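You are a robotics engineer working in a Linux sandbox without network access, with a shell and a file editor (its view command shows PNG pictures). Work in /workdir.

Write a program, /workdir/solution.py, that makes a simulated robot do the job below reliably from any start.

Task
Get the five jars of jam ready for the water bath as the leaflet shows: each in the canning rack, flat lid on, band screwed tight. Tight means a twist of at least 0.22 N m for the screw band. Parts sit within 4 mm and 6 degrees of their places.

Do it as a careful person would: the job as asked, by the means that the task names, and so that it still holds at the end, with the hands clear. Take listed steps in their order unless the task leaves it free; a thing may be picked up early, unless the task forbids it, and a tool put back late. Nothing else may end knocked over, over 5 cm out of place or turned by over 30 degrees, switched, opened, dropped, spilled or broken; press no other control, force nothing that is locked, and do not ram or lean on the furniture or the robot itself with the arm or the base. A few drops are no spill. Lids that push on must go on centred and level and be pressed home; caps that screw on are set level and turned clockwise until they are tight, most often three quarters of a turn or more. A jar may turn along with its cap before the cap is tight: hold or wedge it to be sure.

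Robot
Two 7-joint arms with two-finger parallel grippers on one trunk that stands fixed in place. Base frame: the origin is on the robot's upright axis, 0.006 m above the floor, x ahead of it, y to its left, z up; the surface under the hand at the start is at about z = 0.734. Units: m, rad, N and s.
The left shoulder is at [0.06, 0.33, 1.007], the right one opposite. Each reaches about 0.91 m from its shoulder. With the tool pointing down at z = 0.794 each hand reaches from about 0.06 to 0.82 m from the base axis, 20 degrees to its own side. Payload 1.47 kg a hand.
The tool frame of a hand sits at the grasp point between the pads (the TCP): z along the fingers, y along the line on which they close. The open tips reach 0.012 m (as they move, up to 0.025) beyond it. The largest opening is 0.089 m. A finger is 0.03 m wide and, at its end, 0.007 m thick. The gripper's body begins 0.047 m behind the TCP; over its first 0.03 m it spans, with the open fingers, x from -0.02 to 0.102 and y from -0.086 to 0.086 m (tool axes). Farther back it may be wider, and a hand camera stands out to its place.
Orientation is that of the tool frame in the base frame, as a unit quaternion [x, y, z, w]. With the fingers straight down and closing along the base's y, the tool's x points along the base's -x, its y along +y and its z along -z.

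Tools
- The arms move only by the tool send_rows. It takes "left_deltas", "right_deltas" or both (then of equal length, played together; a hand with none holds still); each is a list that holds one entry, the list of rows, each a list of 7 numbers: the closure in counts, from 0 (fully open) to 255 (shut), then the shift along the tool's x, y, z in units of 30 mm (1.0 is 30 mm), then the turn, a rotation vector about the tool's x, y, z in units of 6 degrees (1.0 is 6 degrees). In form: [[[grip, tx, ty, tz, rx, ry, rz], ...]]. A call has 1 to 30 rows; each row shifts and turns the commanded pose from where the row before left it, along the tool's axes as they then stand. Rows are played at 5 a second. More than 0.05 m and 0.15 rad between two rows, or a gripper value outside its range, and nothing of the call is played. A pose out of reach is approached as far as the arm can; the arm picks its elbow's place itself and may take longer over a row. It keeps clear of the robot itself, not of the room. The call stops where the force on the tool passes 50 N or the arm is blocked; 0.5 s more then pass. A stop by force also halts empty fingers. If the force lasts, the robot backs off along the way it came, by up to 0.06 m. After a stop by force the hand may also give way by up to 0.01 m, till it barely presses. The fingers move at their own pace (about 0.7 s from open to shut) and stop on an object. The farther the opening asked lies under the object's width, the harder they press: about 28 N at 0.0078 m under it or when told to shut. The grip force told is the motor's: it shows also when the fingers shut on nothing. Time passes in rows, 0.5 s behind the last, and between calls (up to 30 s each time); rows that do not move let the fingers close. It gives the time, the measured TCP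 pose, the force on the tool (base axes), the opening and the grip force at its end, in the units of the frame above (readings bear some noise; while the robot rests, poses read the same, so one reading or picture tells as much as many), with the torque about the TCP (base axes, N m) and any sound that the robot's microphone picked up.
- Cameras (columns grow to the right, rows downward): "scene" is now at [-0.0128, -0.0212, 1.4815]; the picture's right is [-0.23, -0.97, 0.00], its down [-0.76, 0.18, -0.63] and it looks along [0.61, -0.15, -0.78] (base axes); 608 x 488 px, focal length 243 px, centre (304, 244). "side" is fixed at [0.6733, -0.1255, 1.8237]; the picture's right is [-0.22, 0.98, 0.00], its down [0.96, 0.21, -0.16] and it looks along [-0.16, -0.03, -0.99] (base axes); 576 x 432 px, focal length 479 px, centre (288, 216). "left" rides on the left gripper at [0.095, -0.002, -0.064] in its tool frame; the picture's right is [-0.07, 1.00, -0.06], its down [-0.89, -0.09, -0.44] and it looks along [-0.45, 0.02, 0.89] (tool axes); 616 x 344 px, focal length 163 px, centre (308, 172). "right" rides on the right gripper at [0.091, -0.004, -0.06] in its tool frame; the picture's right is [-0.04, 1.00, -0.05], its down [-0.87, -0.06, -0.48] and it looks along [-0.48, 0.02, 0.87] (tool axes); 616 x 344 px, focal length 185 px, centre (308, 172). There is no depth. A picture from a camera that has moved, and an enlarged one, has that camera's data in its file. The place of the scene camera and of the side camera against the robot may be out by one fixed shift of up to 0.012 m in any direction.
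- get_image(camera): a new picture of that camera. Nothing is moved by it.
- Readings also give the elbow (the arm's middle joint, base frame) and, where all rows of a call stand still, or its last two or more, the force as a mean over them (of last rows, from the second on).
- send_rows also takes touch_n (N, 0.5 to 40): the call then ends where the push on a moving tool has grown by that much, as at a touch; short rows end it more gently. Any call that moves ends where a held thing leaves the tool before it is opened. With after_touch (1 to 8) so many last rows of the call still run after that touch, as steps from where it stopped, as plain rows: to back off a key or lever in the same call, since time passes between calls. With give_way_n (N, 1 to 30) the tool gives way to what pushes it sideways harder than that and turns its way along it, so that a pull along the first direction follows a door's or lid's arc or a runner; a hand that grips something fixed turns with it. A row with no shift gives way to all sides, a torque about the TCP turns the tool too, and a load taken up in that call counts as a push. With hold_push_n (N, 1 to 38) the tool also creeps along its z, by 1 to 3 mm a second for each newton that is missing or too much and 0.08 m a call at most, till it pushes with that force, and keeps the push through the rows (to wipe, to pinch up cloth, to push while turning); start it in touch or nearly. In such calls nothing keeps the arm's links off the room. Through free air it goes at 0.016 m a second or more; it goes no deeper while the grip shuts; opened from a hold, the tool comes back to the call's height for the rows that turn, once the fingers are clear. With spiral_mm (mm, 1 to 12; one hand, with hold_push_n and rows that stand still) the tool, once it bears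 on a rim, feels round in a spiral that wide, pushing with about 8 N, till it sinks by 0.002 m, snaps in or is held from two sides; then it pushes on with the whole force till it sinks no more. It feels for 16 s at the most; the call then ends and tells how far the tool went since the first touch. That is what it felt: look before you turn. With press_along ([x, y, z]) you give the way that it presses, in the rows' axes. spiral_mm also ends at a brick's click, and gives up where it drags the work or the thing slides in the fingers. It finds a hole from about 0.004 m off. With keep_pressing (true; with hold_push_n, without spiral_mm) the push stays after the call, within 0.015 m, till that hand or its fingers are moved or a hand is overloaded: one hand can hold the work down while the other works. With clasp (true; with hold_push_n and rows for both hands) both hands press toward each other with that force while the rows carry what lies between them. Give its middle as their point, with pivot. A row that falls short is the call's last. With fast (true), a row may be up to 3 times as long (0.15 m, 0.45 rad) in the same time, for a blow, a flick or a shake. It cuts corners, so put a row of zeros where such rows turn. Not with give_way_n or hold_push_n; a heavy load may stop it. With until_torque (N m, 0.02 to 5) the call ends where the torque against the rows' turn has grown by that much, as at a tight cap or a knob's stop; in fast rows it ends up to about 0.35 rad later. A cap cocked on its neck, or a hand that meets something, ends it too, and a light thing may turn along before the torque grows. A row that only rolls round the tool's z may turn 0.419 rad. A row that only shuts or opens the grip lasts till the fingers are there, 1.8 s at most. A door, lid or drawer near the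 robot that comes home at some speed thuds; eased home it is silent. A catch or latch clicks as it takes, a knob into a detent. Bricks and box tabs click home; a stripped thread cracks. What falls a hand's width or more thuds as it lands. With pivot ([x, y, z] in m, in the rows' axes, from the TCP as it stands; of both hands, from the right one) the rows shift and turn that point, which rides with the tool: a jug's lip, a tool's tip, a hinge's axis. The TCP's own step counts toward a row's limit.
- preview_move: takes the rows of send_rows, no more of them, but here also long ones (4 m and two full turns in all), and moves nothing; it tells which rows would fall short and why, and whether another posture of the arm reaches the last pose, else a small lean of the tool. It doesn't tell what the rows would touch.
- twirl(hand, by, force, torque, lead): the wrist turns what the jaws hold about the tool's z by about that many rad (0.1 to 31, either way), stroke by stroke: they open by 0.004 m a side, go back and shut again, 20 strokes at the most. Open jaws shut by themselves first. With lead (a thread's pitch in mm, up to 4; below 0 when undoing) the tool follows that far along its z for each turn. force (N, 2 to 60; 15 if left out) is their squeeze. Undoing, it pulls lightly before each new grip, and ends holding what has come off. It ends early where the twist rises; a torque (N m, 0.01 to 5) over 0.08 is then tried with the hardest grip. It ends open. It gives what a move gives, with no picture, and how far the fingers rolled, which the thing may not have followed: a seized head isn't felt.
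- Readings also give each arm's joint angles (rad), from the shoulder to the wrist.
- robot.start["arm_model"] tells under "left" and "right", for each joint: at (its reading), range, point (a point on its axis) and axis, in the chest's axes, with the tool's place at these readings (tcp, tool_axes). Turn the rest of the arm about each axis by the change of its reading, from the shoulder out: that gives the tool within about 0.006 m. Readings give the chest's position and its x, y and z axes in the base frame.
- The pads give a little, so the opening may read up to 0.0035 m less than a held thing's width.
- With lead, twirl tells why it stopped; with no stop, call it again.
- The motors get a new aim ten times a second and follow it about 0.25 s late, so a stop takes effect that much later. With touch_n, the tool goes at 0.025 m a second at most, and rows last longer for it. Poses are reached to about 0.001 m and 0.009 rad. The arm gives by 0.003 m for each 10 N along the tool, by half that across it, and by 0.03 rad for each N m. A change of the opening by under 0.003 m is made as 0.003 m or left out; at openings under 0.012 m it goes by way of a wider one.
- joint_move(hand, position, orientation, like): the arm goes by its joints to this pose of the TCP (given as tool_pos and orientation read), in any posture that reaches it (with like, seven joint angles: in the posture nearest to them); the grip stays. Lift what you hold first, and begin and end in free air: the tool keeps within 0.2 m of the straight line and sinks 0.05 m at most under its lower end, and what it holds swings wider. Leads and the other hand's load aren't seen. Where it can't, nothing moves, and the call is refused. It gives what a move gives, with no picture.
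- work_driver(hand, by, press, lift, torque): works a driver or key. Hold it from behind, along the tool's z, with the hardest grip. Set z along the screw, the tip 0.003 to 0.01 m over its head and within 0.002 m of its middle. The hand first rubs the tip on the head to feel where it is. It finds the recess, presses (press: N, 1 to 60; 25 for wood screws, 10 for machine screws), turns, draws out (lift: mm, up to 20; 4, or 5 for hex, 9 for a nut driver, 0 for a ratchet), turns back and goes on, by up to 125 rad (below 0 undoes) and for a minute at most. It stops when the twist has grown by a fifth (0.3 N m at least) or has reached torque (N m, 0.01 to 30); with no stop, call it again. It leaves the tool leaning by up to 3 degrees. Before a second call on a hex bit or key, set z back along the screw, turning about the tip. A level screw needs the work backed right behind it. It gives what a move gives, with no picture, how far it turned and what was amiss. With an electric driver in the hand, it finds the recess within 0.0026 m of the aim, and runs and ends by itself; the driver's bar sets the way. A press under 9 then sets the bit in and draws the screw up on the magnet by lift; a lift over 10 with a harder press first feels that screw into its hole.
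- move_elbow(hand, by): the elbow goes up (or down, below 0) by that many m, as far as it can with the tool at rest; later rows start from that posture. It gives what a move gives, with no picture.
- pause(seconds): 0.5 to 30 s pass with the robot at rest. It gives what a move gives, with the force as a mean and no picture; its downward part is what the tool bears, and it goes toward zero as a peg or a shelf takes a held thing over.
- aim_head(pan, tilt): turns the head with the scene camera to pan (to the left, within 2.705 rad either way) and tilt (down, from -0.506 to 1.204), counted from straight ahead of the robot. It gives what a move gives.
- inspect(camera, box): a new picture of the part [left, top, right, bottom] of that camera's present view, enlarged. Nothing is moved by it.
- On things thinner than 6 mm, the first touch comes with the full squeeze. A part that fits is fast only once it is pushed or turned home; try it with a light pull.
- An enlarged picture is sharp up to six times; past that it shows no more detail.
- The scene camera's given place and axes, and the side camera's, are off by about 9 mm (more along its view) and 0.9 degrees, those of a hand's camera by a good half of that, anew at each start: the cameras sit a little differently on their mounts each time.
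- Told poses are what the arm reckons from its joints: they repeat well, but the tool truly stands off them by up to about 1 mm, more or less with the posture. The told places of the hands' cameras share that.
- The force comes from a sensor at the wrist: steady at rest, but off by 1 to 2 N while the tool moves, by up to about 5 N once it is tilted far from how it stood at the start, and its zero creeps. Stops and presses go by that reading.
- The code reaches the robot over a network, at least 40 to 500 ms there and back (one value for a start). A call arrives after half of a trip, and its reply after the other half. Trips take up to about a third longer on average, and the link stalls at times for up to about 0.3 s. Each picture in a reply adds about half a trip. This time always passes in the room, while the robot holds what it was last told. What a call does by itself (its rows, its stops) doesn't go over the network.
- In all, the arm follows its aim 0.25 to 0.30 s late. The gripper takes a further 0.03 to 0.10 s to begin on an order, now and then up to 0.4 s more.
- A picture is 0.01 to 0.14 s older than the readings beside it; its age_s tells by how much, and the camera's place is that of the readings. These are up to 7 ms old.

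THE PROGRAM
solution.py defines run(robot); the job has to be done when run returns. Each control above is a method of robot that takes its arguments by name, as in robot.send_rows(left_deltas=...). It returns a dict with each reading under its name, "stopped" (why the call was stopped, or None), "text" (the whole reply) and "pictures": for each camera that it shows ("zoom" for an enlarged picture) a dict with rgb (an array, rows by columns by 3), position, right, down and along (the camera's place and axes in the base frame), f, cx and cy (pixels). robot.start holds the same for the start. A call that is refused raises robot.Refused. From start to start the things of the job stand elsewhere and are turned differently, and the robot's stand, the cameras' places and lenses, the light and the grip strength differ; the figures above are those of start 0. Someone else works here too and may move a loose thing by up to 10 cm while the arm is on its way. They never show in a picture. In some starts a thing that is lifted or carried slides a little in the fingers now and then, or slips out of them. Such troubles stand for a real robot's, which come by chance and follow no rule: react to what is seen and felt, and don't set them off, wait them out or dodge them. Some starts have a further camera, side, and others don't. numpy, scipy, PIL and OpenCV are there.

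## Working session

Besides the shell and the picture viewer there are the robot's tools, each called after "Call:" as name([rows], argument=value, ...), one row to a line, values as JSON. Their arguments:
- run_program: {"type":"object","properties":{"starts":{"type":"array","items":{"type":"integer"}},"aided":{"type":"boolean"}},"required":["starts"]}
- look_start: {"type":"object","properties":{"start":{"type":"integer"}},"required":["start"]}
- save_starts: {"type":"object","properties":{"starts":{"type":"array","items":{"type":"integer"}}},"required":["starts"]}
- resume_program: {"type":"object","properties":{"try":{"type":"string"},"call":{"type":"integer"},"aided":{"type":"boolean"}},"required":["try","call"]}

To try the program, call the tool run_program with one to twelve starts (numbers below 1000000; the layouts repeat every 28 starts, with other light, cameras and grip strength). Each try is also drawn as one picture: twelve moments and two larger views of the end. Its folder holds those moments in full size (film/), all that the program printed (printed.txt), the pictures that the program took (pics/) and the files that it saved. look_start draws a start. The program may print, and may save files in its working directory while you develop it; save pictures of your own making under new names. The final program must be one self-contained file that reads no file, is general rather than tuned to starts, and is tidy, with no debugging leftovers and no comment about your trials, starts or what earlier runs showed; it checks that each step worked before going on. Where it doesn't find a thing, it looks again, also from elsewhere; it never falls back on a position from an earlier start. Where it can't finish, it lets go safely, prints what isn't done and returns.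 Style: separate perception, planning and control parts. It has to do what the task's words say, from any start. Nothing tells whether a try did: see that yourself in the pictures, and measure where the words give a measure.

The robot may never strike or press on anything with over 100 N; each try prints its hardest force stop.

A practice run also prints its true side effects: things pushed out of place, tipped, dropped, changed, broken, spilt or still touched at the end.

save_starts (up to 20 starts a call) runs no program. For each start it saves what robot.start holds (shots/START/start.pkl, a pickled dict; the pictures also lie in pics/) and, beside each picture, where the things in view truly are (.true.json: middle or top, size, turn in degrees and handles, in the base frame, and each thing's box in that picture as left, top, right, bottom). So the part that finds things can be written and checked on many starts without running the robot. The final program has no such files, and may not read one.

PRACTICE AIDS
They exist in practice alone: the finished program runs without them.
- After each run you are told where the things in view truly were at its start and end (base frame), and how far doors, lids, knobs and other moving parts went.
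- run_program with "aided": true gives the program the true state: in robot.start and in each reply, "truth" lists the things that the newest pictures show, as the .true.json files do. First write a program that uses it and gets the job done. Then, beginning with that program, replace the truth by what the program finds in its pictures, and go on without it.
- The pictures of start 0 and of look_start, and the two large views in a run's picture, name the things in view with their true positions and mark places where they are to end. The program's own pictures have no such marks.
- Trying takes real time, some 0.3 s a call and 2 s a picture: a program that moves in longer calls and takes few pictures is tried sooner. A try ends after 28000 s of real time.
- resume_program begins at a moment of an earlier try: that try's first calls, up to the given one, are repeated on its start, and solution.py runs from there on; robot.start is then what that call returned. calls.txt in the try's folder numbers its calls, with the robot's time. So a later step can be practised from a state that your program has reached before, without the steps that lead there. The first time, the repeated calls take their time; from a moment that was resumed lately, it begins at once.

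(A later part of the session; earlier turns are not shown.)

View /workdir/pics/m.png

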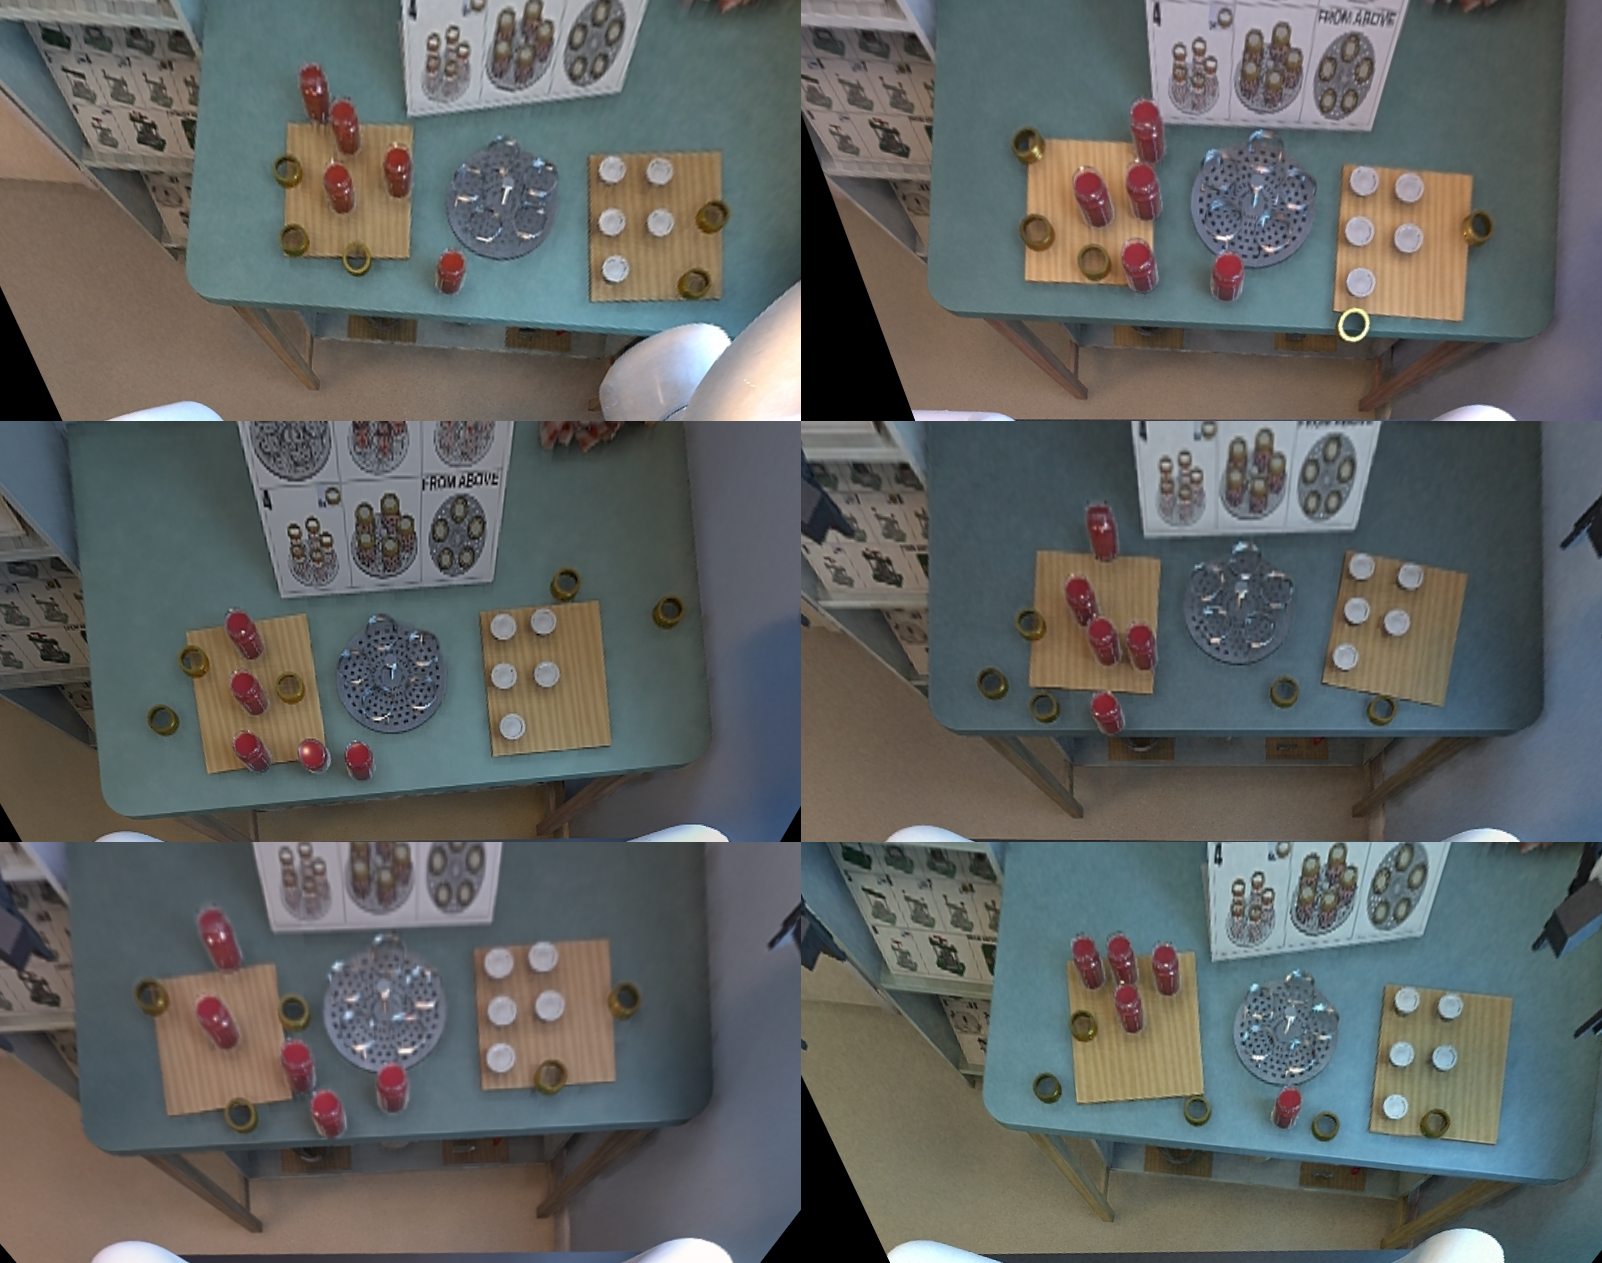

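```bash
cd /workdir && ls && ls src dev runs && cat src/0_common.py && cat src/1_views.py
```

```text
dev
m.py
mont.py
pics
runs
shots
solution.py
src
start0
tab.py
dev:
base.py
e1.py
e2.py
e3.py
e4.py
e5.py
e6.py
e7.py
e8.py
grid.py
lib.py
r1.py
show.py
sol.py
t.py
t_rack.py

runs:
002_start1
004_start1
005_start1
006_start1
007_start1
008_start1
009_start1
010_start1
011_start1
012_start0
012_start5
012_start9
013_start31
013_start39
013_start41
013_start43

src:
0_common.py
1_views.py
"""Get five jars of jam ready for the water bath.

The steps follow the leaflet: every jar into a ring of the rack, a flat lid on
every jar, then a band screwed tight on every jar. For the final twist one hand
holds the lid down, so that the jar cannot turn along, while the other turns.

Parts of the file: geometry, perception, planning, control, the job.
"""
from dataclasses import dataclass, field, replace

import cv2
import numpy as np
from scipy import ndimage
from scipy.optimize import least_squares, minimize
from scipy.spatial import cKDTree
from scipy.spatial.transform import Rotation

# =============================================================================
# Geometry
# =============================================================================

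HANDS = ("left", "right")
SIDE = {"left": 1.0, "right": -1.0}
OTHER = {"left": "right", "right": "left"}
UP = np.array([0.0, 0.0, 1.0])
COUNT = 5

# Shapes of the kit in m. All share one scale factor, measured on the rack.
PLATE_RADIUS = 0.1085
PLATE_THICKNESS = 0.007
HOLE_RADII = 0.0231 + 0.01385 * np.arange(6)
HOLES_PER_CIRCLE = 30
HOLE_PHASE = np.radians(-2.5)
RING_CIRCLE = 0.0688
RING_RADIUS = 0.032
RING_HEIGHT = 0.029
KNOB_RADIUS = 0.011
KNOB_HEIGHT = 0.045
BOARD_THICKNESS = 0.008
PEG_HEIGHT = 0.0115
RADIUS = {"jar": 0.027, "lid": 0.0245, "band": 0.0276}
HEIGHT = {"jar": 0.064, "lid": 0.004, "band": 0.0146}


def unit(vector):
    return np.asarray(vector, float) / max(np.linalg.norm(vector), 1e-12)


def wrap(angle):
    return (angle + np.pi) % (2 * np.pi) - np.pi


def azimuth(vector):
    return np.arctan2(vector[1], vector[0])


def heading(angle):
    """Level unit vectors for one or more azimuths."""
    return np.stack([np.cos(angle), np.sin(angle), np.zeros_like(angle)], -1)


def turn(rotvec):
    return cv2.Rodrigues(np.asarray(rotvec, float))[0]


def rotvec(matrix):
    return Rotation.from_matrix(matrix).as_rotvec()


def tilt_to(axis):
    """The shortest rotation that takes the vertical to the axis."""
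    normal = np.cross(UP, axis)
    angle = np.arctan2(np.linalg.norm(normal), axis[2])
    return turn(unit(normal if normal.any() else [1.0, 0.0, 0.0]) * angle)


def level_distance(a, b):
    return float(np.hypot(a[0] - b[0], a[1] - b[1]))


@dataclass
class Pose:
    """A frame: its origin p and its axes as the columns of R."""
    p: np.ndarray
    R: np.ndarray

    def __matmul__(self, other):
        return Pose(self.p + self.R @ other.p, self.R @ other.R)

    def inverse(self):
        return Pose(-self.R.T @ self.p, self.R.T)

    def apply(self, points):
        return np.asarray(points) @ self.R.T + self.p

    def shifted(self, shift):
        return Pose(self.p + shift, self.R)

    def swung(self, centre, angle):
        """This frame turned about the vertical through the centre."""
        R = turn(UP * angle)
        return Pose(centre + R @ (self.p - centre), R @ self.R)


@dataclass(eq=False)
class Part:
    """A jar, lid or band: the middle of its top and its axis (foot to top)."""
    kind: str
    top: np.ndarray
    axis: np.ndarray
    scale: float
    score: float = 0.0

    @property
    def radius(self):
        return RADIUS[self.kind] * self.scale

    @property
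    def height(self):
        return HEIGHT[self.kind] * self.scale

    @property
    def middle(self):
        return self.top - self.axis * self.height / 2

    @property
    def tilt(self):
        return float(np.arccos(np.clip(self.axis[2], -1.0, 1.0)))

    def moved(self, pose):
        return replace(self, top=pose.apply(self.top), axis=pose.R @ self.axis)


@dataclass
class Rack:
    """The rack: the middle of its plate's top and the azimuth of ring 0."""
    centre: np.ndarray
    yaw: float
    scale: float

    @property
    def table(self):
        return self.centre[2] - PLATE_THICKNESS * self.scale

    def seat(self, ring):
        """The point of the plate under the middle of a ring."""
        return self.centre + RING_CIRCLE * self.scale * heading(self.yaw + 2 * np.pi * ring / COUNT)

    def holes(self):
        steps = np.arange(HOLES_PER_CIRCLE) + 0.5 * np.arange(len(HOLE_RADII))[:, None]
        ways = heading(self.yaw + HOLE_PHASE + 2 * np.pi * steps / HOLES_PER_CIRCLE)
        return self.centre + self.scale * (HOLE_RADII[:, None, None] * ways).reshape(-1, 3)


# =============================================================================
# Perception: pictures
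# =============================================================================

@dataclass
class View:
    """A picture with its camera: the pose's axes are right, down and along."""
    camera: str
    rgb: np.ndarray
    pose: Pose
    f: float
    centre: np.ndarray

    @classmethod
    def of(cls, camera, picture):
        axes = np.array([picture["right"], picture["down"], picture["along"]], float).T
        pose = Pose(np.array(picture["position"], float), Rotation.from_matrix(axes).as_matrix())
        centre = np.array([picture["cx"], picture["cy"]], float) - 0.5
        return cls(camera, np.ascontiguousarray(picture["rgb"]), pose, float(picture["f"]), centre)

    @property
    def size(self):
        return np.array(self.rgb.shape[1::-1])

    def corrected(self, error):
        """This view with a mounting error (shift and turn in camera axes) taken out."""
        return replace(self, pose=self.pose @ Pose(error[:3], turn(error[3:])))

    def project(self, points):
        local = (np.asarray(points) - self.pose.p) @ self.pose.R
        return self.centre + self.f * local[..., :2] / np.maximum(local[..., 2:], 1e-3)

    def shows(self, pixels, border=2):
        return ((pixels >= border) & (pixels < self.size - 1 - border)).all(-1)

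    def on_plane(self, pixels, z):
        local = (np.asarray(pixels, float) - self.centre) / self.f
        rays = local @ self.pose.R[:, :2].T + self.pose.R[:, 2]
        return self.pose.p + rays * (z - self.pose.p[2]) / np.minimum(rays[..., 2:], -1e-3)

    def pixel_size(self, point):
        return float((point - self.pose.p) @ self.pose.R[:, 2]) / self.f


class Grid:
    """A raster over the table: rows run along x, columns along y."""

    def __init__(self, centre, half, step):
        self.low = np.asarray(centre[:2], float) - half
        self.step = step
        self.shape = tuple(np.broadcast_to(np.round(2 * np.asarray(half) / step), 2).astype(int) + 1)

    def place(self, cells, z=0.0):
        xy = self.low + np.asarray(cells) * self.step
        return np.concatenate([xy, np.full(xy.shape[:-1] + (1,), z)], -1)

    def points(self, z=0.0):
        return self.place(np.stack(np.indices(self.shape), -1), z)

    def cells(self, points):
        cells = np.round((np.asarray(points)[..., :2] - self.low) / self.step).astype(int)
        cells = np.clip(cells, 0, np.array(self.shape) - 1)
        return cells[..., 0], cells[..., 1]

    def picture(self, view, z):
        """The plane at height z as if seen from above."""
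        return sample(view.rgb, view.project(self.points(z)))


def sample(image, pixels):
    """The image at an array of pixel positions (rows by columns by 2)."""
    return cv2.remap(image, np.ascontiguousarray(pixels, np.float32), None, cv2.INTER_LINEAR)


def log_colour(rgb):
    return np.log(rgb.astype(np.float32) + 12.0)


def disc(radius):
    return cv2.getStructuringElement(cv2.MORPH_ELLIPSE, (2 * int(round(radius)) + 1,) * 2)


def peaks(score, spacing, count, least):
    """Cells of the highest maxima that lie at least the spacing apart."""
    score, found = np.array(score, np.float32), []
    while len(found) < count and score.max() > least:
        row, column = np.unravel_index(score.argmax(), score.shape)
        found.append((row, column))
        cv2.circle(score, (int(column), int(row)), int(spacing), float(least) - 1.0, -1)
    return found


# =============================================================================
# Perception: the rack, which also serves to calibrate the cameras
# =============================================================================

def dark_spots(picture, step):
    grey = cv2.GaussianBlur(log_colour(picture).mean(2), (0, 0), 0.7)
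    return cv2.morphologyEx(grey, cv2.MORPH_BLACKHAT, disc(0.006 / step))


def rack_candidates(view, z):
    """Places within reach where small dark spots crowd as the plate's holes do."""
    grid = Grid((0.55, 0.0), np.array([0.35, 0.5]), 0.002)
    spots = (dark_spots(grid.picture(view, z), grid.step) > 0.25).astype(np.float32)
    crowd = cv2.GaussianBlur(spots, (0, 0), 0.04 / grid.step)
    places = [grid.place(cell, z) for cell in peaks(crowd, 0.12 / grid.step, 5, 0.03)]
    return sorted(places, key=lambda place: level_distance(place, view.pose.p))


def hole_pixels(view, centre):
    """Pixel positions of all hole-like spots round the rack's supposed centre."""
    grid = Grid(centre, 0.15, 0.0006)
    spots = dark_spots(grid.picture(view, centre[2]), grid.step)
    mask = (spots > 0.35) & (spots > 0.5 * cv2.dilate(spots, disc(5)))
    _, _, stats, middles = cv2.connectedComponentsWithStats(mask.astype(np.uint8))
    area = stats[:, cv2.CC_STAT_AREA] * grid.step ** 2
    span = stats[:, [cv2.CC_STAT_WIDTH, cv2.CC_STAT_HEIGHT]].max(1) * grid.step
    keep = (area > 5e-6) & (span < 0.0145) & (area > 0.2 * span ** 2)
    return view.project(grid.place(middles[keep, ::-1], centre[2]))


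def match_pattern(view, pixels, centre, scales, reach):
    """The rack whose holes best fit the spots; its yaw is known up to one hole."""
    spots = view.on_plane(pixels, centre[2])
    spots = (spots[:, 0] + 1j * spots[:, 1]).astype(np.complex64)
    pitch = HOLE_RADII[1] - HOLE_RADII[0]
    best = (0.0, Rack(centre, 0.0, 1.0))
    for half, step in ((reach, 0.0015), (0.0015, 0.0003)):
        places = Grid(best[1].centre, half, step).points(centre[2]).reshape(-1, 3)
        offsets = spots - (places[:, :1] + 1j * places[:, 1:2]).astype(np.complex64)
        radii, phases = np.abs(offsets), np.exp(1j * HOLES_PER_CIRCLE * np.angle(offsets))
        for scale in scales:
            circles = (radii / scale - HOLE_RADII[0]) / pitch
            inside = (circles > -0.5) & (circles < len(HOLE_RADII) - 0.5)
            votes = (phases * (inside * np.cos(np.pi * circles) ** 3)).sum(1)
            top = np.abs(votes).argmax()
            if abs(votes[top]) > best[0]:
                yaw = np.angle(votes[top]) / HOLES_PER_CIRCLE - HOLE_PHASE
                best = (abs(votes[top]), Rack(places[top], float(yaw), float(scale)))
    return best[1]


def nearest_yaw(yaw, near, period):
    return near + (yaw - near + period / 2) % period - period / 2


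@dataclass
class Sighting:
    """Holes of the plate in one view: their numbers and their pixel positions."""
    view: View
    holes: np.ndarray
    pixels: np.ndarray
    rack: Rack

    def misfit(self, rack, view):
        return (view.on_plane(self.pixels, rack.centre[2]) - rack.holes()[self.holes])[:, :2]


def sight_rack(view, guess, scales=(1.0,), reach=0.02):
    """Tell the plate's holes apart in a view; None if the pattern isn't there."""
    pixels = hole_pixels(view, guess.centre)
    if len(pixels) < 15:
        return None
    rack = match_pattern(view, pixels, guess.centre, guess.scale * np.asarray(scales), reach)
    rack.yaw = nearest_yaw(rack.yaw, guess.yaw, 2 * np.pi / HOLES_PER_CIRCLE)
    model = rack.holes()[:, :2]
    spots = np.c_[view.on_plane(pixels, rack.centre[2])[:, :2], np.ones(len(pixels))]
    tree, warp = cKDTree(model), np.eye(3)[:, :2]
    for limit in (0.0025, 0.0015, 0.0009, 0.0007):
        distance, holes = tree.query(spots @ warp)
        good = distance < limit
        if good.sum() < max(15, 0.2 * len(pixels)):
            return None
        warp = np.linalg.lstsq(spots[good], model[holes[good]], rcond=None)[0]
    return Sighting(view, holes[good], pixels[good], rack)


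def calibrate(sightings, guess):
    """Solve for the rack and for each camera's mounting error together."""
    cameras = sorted({sighting.view.camera for sighting in sightings})
    spread = [np.repeat([0.012, 0.012] if camera == "scene" else [0.005, 0.008], 3) for camera in cameras]
    spread = np.concatenate(spread + [np.repeat([0.0004, 0.0012], 3)] * len(sightings))

    def unpack(x):
        rack = Rack(guess.centre + 0.01 * x[:3], guess.yaw + 0.01 * x[3], guess.scale + 0.01 * x[4])
        errors = (x[5:] * spread).reshape(-1, 6)
        return rack, dict(zip(cameras, errors)), errors[len(cameras):]

    def residuals(x):
        rack, mounts, plays = unpack(x)
        misfits = [s.misfit(rack, s.view.corrected(mounts[s.view.camera] + play)).ravel() / 0.0005
                   for s, play in zip(sightings, plays)]
        return np.concatenate(misfits + [x[5:]])

    return unpack(least_squares(residuals, np.zeros(5 + len(spread)), method="lm", xtol=1e-4).x)[:2]


def find_rings(views, rack):
    """The rack turned by whole holes so that its rings lie on edges in the views."""
    angles = np.linspace(0, 2 * np.pi, 90, endpoint=False)
    step = 2 * np.pi / HOLES_PER_CIRCLE
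    choices = [replace(rack, yaw=rack.yaw + step * k) for k in range(-3, 3)]
    scores = np.zeros(len(choices))
    for view in views:
        grey = cv2.GaussianBlur(log_colour(view.rgb).mean(2), (0, 0), 0.7)
        for k, choice in enumerate(choices):
            radii = RING_RADIUS * rack.scale + np.linspace(-0.002, 0.001, 7)
            for ring in range(COUNT):
                middle = choice.seat(ring) + UP * RING_HEIGHT * rack.scale
                across = sample(grey, view.project(middle + radii[:, None, None] * heading(angles)))
                scores[k] += np.minimum(np.ptp(across, axis=0), 0.25).mean()
    return choices[scores.argmax()], scores
```

```bash
cd /workdir && cat dev/base.py && cat dev/e7.py && cat dev/e8.py && cat dev/lib.py && cat dev/t_rack.py && cat tab.py m.py
```

```text
import time, pickle
import numpy as np
from scipy.spatial.transform import Rotation as Rot

def down(yaw, pitch=0.0):
    R = Rot.from_euler('z', yaw).as_matrix() @ np.diag([-1., 1., -1.])
    return R @ Rot.from_euler('y', pitch).as_matrix()

class Bot:
    def __init__(s, robot):
        s.r = robot; s.st = dict(robot.start); s.grip = {'left': 0, 'right': 0}; s.log=[]
    def up(s, rep):
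        s.st.update(rep); return rep
    def pose(s, h):
        return np.array(s.st[h+'_tool_pos']), Rot.from_quat(s.st[h+'_orientation']).as_matrix()
    def rows(s, h, rows, **kw):
        t=time.time()
        rep = s.up(s.r.send_rows(**{h+'_deltas': [[[float(x) for x in r] for r in rows]]}, **kw))
        s.show(h, rep, 'n=%d %s real %.1f'%(len(rows),kw,time.time()-t))
        return rep
    def show(s,h,rep,tag=''):
        std=('stopped','text','truth','pictures','time','chest position','chest axes','head pan, tilt')
        extra={k:v for k,v in rep.items() if k not in std and not k.startswith('left_') and not k.startswith('right_') and 'joints allow' not in k and not k.startswith('stopped in')}
        print(h[0], tag, 't',rep.get('time'), rep.get(h+'_tool_pos'), 'F',rep.get(h+'_contact_force'), 'T',rep.get(h+'_torque'), 'o',rep.get(h+'_opening'), rep.get(h+'_grip_force'), 'q7',rep.get(h+'_joint angles')[6], 'STOP:'+rep['stopped'].split('; the comm')[0] if rep['stopped'] else '', extra or '')
    def move(s, h, p, R=None, step=0.04, astep=0.14, **kw):
        p0, R0 = s.pose(h)
        if R is None: R = R0
        p = np.array(p, float)
        rv = Rot.from_matrix(R0.T @ R).as_rotvec()
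        n = int(max(1, np.ceil(np.linalg.norm(p-p0)/step), np.ceil(np.linalg.norm(rv)/astep)))
        rows = []
        for i in range(n):
            Ri = R0 @ Rot.from_rotvec(rv*i/n).as_matrix()
            rows.append([s.grip[h], *(Ri.T@(p-p0)/n/0.03), *(rv/n/np.radians(6))])
        for i in range(0, n, 30):
            rep = s.rows(h, rows[i:i+30], **kw)
            if rep['stopped']: break
        p1,R1=s.pose(h)
        if 0: print('     err mm', np.round((p1-p)*1000,1), 'deg', np.round(np.degrees(Rot.from_matrix(R1@R.T).as_rotvec()),2))
        return rep
    def setgrip(s, h, g, n=1):
        s.grip[h] = g
        return s.rows(h, [[g,0,0,0,0,0,0]]*n)
    def pic(s, cam, box=None, tag=''):
        t=time.time()
        rep = s.r.get_image(camera=cam) if box is None else s.r.inspect(camera=cam, box=[int(b) for b in box])
        p = list(rep['pictures'].values())[0]
        s.log.append(dict(cam=cam, pic=p, box=box, tag=tag, st={k:v for k,v in s.st.items() if k not in('pictures','truth')}, truth=rep.get('truth')))
        return rep
    def save(s):
        pickle.dump(s.log, open('log.pkl','wb'))

def near(T, name, p):
    ts=[t for t in T if name in t['name']]
    return min(ts, key=lambda t: np.linalg.norm(np.array(t['centre'][:2])-np.array(p[:2])))
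def brief(t):
    return {k:v for k,v in t.items() if k not in('size','box')}

def run(robot):
    b = Bot(robot)
    b.up(robot.pause(seconds=0.5))
    BOX=[178,150,438,296]
    J=[0.537,-0.005]
    def rep():
        r=b.pic('right',BOX)
        print('   ',[(n,t['centre'],t['yaw'],t['tilt']) for n in ('band','lid','jar','rack') for t in [near(r['truth'],n,J)]], 'L',b.st['left_contact_force'],b.st['left_torque'])
        return near(r['truth'],'band',J)
    t=rep()
    b.setgrip('right',65,1)
    c=np.array(t['centre']); top=t['foot_top_z'][1]
    A=np.radians(110)
    b.move('right',[c[0],c[1],top+0.007],down(A+0.1),step=0.01)
    b.setgrip('right',255,1)
    e=np.radians(15)
    R=down(A,np.pi/2-e)
    corner=np.array([-0.016,0,0.025])
    u=np.array([np.cos(A),np.sin(A),0])
    goal=np.array([c[0],c[1],top])-R@corner-u*0.004
    b.grip['left']=225
    b.move('left',goal+u*0.15+[0,0,0.1],down(A))
    b.move('left',goal+u*0.12+[0,0,0.06],R)
    print(b.st['left_joint angles'])
    b.move('left',goal+u*0.06+[0,0,0.008],R,step=0.02)
    b.pic('scene',[200,130,360,280]); rep(); b.pic('left')
    b.move('left',goal+[0,0,0.006],R,step=0.005,touch_n=4)
    b.pic('scene',[250,170,350,260]); rep(); b.pic('left')
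    b.move('left',goal+[0,0,-0.01],R,step=0.002,touch_n=4)
    rep()
    dn=[float(x) for x in R.T@np.array([0,0,-1.])]
    r=b.rows('left',[[225,0,0,0,0,0,0]]*10,hold_push_n=30,press_along=dn,keep_pressing=True); print(r['text'][-300:])
    rep()
    for i in range(12):
        r=b.rows('right',[[255,0,0,0,0,0,0.2]]*2+[[255,0,0,0,0,0,0]]*2)
        rep()
        if abs(r['right_torque'][2])>0.4: break
    b.save()

SH={'left':np.array([0.06,0.33]),'right':np.array([0.06,-0.33])}
def orient(h,p,psi,pitch=0,roll=0):
    d=np.array(p[:2])-SH[h]
    return down(np.arctan2(d[1],d[0])+psi-np.pi,pitch)@Rot.from_euler('x',roll).as_matrix()
def go(b,h,p,psi,pitch=0,roll=0):
    p0,R0=b.pose(h); p=np.array(p,float)
    psi0=b.psi[h]; E=Rot.from_matrix(orient(h,p0,psi0).T@R0).as_rotvec()
    n=int(max(1,np.ceil(np.linalg.norm(p-p0)/0.045)))
    while True:
        P=[p0+(p-p0)*i/n for i in range(n+1)]
        Rs=[orient(h,P[i],psi0+(psi-psi0)*i/n,pitch*i/n,roll*i/n)@Rot.from_rotvec(E*(1-i/n)).as_matrix() for i in range(n+1)]
        rv=[Rot.from_matrix(Rs[i].T@Rs[i+1]).as_rotvec() for i in range(n)]
        if max(np.linalg.norm(v) for v in rv)<0.145: break
        n+=1
    rows=[[b.grip[h],*(Rs[i].T@(P[i+1]-P[i])/0.03),*(rv[i]/np.radians(6))] for i in range(n)]+[[b.grip[h],0,0,0,0,0,0]]*2
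    for i in range(0,len(rows),30): b.rows(h,rows[i:i+30])
    b.psi[h]=psi
def zoom(b,h,c,rad,tag):
    if h=='scene': cam=b.r.start['pictures']['scene'] if b.sc is None else b.sc; P=cam['position']; A=np.array([cam['right'],cam['down'],cam['along']])
    else:
        cam=b.r.start['pictures'][h]; p,R=b.pose(h); P=p+R@b.mount[h][0]; A=b.mount[h][1]@R.T
    a=np.linspace(0,6.28,16)
    pts=np.vstack([np.c_[c[0]+rad*np.cos(a),c[1]+rad*np.sin(a),np.full(16,c[2]+dz)] for dz in(-0.02,0.03)])
    q=(pts-P)@A.T; u=cam['cx']+cam['f']*q[:,0]/q[:,2]; v=cam['cy']+cam['f']*q[:,1]/q[:,2]
    H,W=cam['rgb'].shape[:2]
    b.pic(h,[max(0,u.min()),max(0,v.min()),min(W,u.max()),min(H,v.max())],tag)
def run(robot):
    b = Bot(robot); b.psi={}; b.mount={}; b.sc=None
    for h in SH:
        p,R=b.pose(h); cam=robot.start['pictures'][h]
        b.mount[h]=(R.T@(cam['position']-p),np.array([cam['right'],cam['down'],cam['along']])@R)
        d=p[:2]-SH[h]; psi=np.arctan2(R[1,0],R[0,0])-np.arctan2(d[1],d[0])
        q7=b.st[h+'_joint angles'][6]*(1 if h=='left' else -1)
        b.psi[h]=psi+2*np.pi*np.round((q7-psi)/2/np.pi)
        go(b,h,[0.33,0.38*np.sign(SH[h][1]),1.12],np.sign(b.psi[h])*2.2)
    T=b.pic('scene',None,'overview')['truth']
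    rack=near(T,'rack',[0,0]); c=np.array(rack['centre'])
    zoom(b,'scene',c,0.13,'rack')
    for dy in (-0.3,0.3): zoom(b,'scene',[0.55,c[1]+dy,0.75],0.33,'tile')
    for t in T:
        if 'jar' in t['name'] or 'band' in t['name']: zoom(b,'scene',np.array(t['centre']),0.09,t['name'])
    for h in SH:
        sg=np.sign(b.psi[h])
        d=c[:2]-SH[h]; L=np.linalg.norm(d); u=np.r_[d/L,0]
        for psi,pitch,roll,dist in [(2.4,0.35,0,0.16),(1.5,0,0.35,0.14),(0.0,0.45,0,0.18),(-1.5,0,-0.35,0.14),(-2.4,0.0,-0.2,0.10)]:
            psi*=sg; roll*=sg
            R=orient(h,c,psi,pitch,roll); p=c-R[:,2]*dist
            w=p-R[:,2]*0.247; ex=np.linalg.norm(w[:2]-SH[h])-0.66
            if ex>0: p-=u*ex
            go(b,h,p,psi,pitch,roll)
            zoom(b,h,c,0.125,'calib')
        for t in T:
            p=np.array(t['centre'])
            if 'rack' in t['name'] or (p[1]>c[1])!=(h=='left'): continue
            if 'lid' in t['name'] and np.random.rand()<0.5: continue
            psi=np.sign(b.psi[h])*np.random.uniform(0.8,2.4)
            q=np.array([p[0],p[1],c[2]+0.10]); d=p[:2]-SH[h]; L=np.linalg.norm(d)
            if L>0.68: q[:2]-=d/L*(L-0.68)
            if abs(p[1]-c[1])>0.4: psi=-np.sign(SH[h][1])*abs(psi)
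            go(b,h,q,psi)
            zoom(b,h,p,0.055,t['name'])
        go(b,h,[0.33,0.38*np.sign(SH[h][1]),1.12],b.psi[h])
    b.log.append(dict(tag='start',st={k:v for k,v in robot.start.items() if k!='pictures'},mount=b.mount))
    b.save()
import glob,pickle,time,sys
src=''.join(open(f).read() for f in sorted(glob.glob('/workdir/src/*.py')))
open('/workdir/dev/sol.py','w').write(src)
sys.path.insert(0,'/workdir/dev')
from sol import *
import sol
np.set_printoptions(precision=2,suppress=True,linewidth=200)
def montage(ims,cols,name='m'):
    H=max(i.shape[0] for i in ims); W=max(i.shape[1] for i in ims); out=[]
    for i in ims:
        o=np.zeros((H,W,3),np.uint8); o[:i.shape[0],:i.shape[1]]=i if i.ndim==3 else i[...,None]; out.append(o)
    while len(out)%cols: out.append(np.zeros_like(out[0]))
    cv2.imwrite(f'/workdir/pics/{name}.png',np.vstack([np.hstack(out[i:i+cols]) for i in range(0,len(out),cols)])[:,:,::-1])
from lib import *
out={}
for f in sorted(glob.glob('runs/01[23]_*/log.pkl')):
    L=pickle.load(open(f,'rb')); t0=time.time()
    T=[t for t in L[0]['truth'] if 'rack' in t['name']][0]
    V=lambda l:View.of(l['cam'],l['pic'])
    c=rack_candidates(V(L[0]),0.747)
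    s0=sight_rack(V(L[1]),Rack(c[0],0,1.0),np.arange(0.86,1.2,0.02),0.04)
    S=[s0]+[sight_rack(V(l),s0.rack,np.arange(0.9,1.11,0.02),0.045) for l in L if l['tag']=='calib']
    print(f,len(c),(c[0]-T['centre'])[:2]*1000,[len(s.holes) if s else None for s in S],'t %.1f'%(time.time()-t0))
    S=[s for s in S if s]
    rack,m=calibrate(S,s0.rack)
    print('  rms',np.array([s.misfit(rack,s.view.corrected(m[s.view.camera])).std(0).mean()*1000 for s in S]),'off',np.array([np.linalg.norm(s.misfit(rack,s.view.corrected(m[s.view.camera])).mean(0))*1000 for s in S]))
    rack,sc=find_rings([s.view.corrected(m[s.view.camera]) for s in S],rack)
    print('  err',(rack.centre[:2]-T['centre'][:2])*1000,'plate z',round((rack.centre[2]-T['foot_top_z'][0])*1000,1),'yaw',round(np.degrees(rack.yaw)-90-T['yaw'],2),'dia',round(T['size'][0]/rack.scale,4),'s',round(rack.scale,3),sc,'t %.1f'%(time.time()-t0))
    print('  ',{k:v*1000 for k,v in m.items()})
    out[f]=(rack,m)
pickle.dump(out,open('dev/cal.pkl','wb'))
import json,glob,pickle,numpy as np
for s in range(18):
    things={}
    for f in glob.glob(f'shots/{s}/pics/*.true.json'):
        for t in json.load(open(f))['things']:
            things[(t['name'],tuple(t['centre']))]=t
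    d=pickle.load(open(f'shots/{s}/start.pkl','rb'))
    print('== start',s,'L',d['left_tool_pos'],'R',d['right_tool_pos'],'head',d['head pan, tilt'],{c:(p['f'],p['rgb'].shape[:2]) for c,p in d['pictures'].items()})
    by={}
    for (n,c),t in things.items(): by.setdefault(n,[]).append(t)
    for n,ts in by.items():
        print(' ',n[-4:],ts[0]['size'],' '.join('(%.2f %.2f %.3f%s)'%(*t['centre'][:2],t['foot_top_z'][0],(' T%d'%t['tilt'] if t['tilt'] else '')) for t in ts), ts[0]['yaw'] if len(ts)==1 else '')
import sys,cv2,numpy as np
# usage: m.py cols scale files...
cols=int(sys.argv[1]); sc=float(sys.argv[2]); fs=sys.argv[3:]
ims=[cv2.imread(f) for f in fs]
H=max(i.shape[0] for i in ims); W=max(i.shape[1] for i in ims)
out=[]
for f,i in zip(fs,ims):
    o=np.zeros((H,W,3),np.uint8); o[:i.shape[0],:i.shape[1]]=i
    o=cv2.resize(o,None,fx=sc,fy=sc,interpolation=cv2.INTER_AREA if sc<1 else cv2.INTER_CUBIC)
    cv2.putText(o,f.split('/')[-1][:-4],(3,12),0,0.4,(0,255,255),1)
    out.append(o)
while len(out)%cols: out.append(np.zeros_like(out[0]))
cv2.imwrite('/workdir/pics/m.png',np.vstack([np.hstack(out[i:i+cols]) for i in range(0,len(out),cols)]))
```

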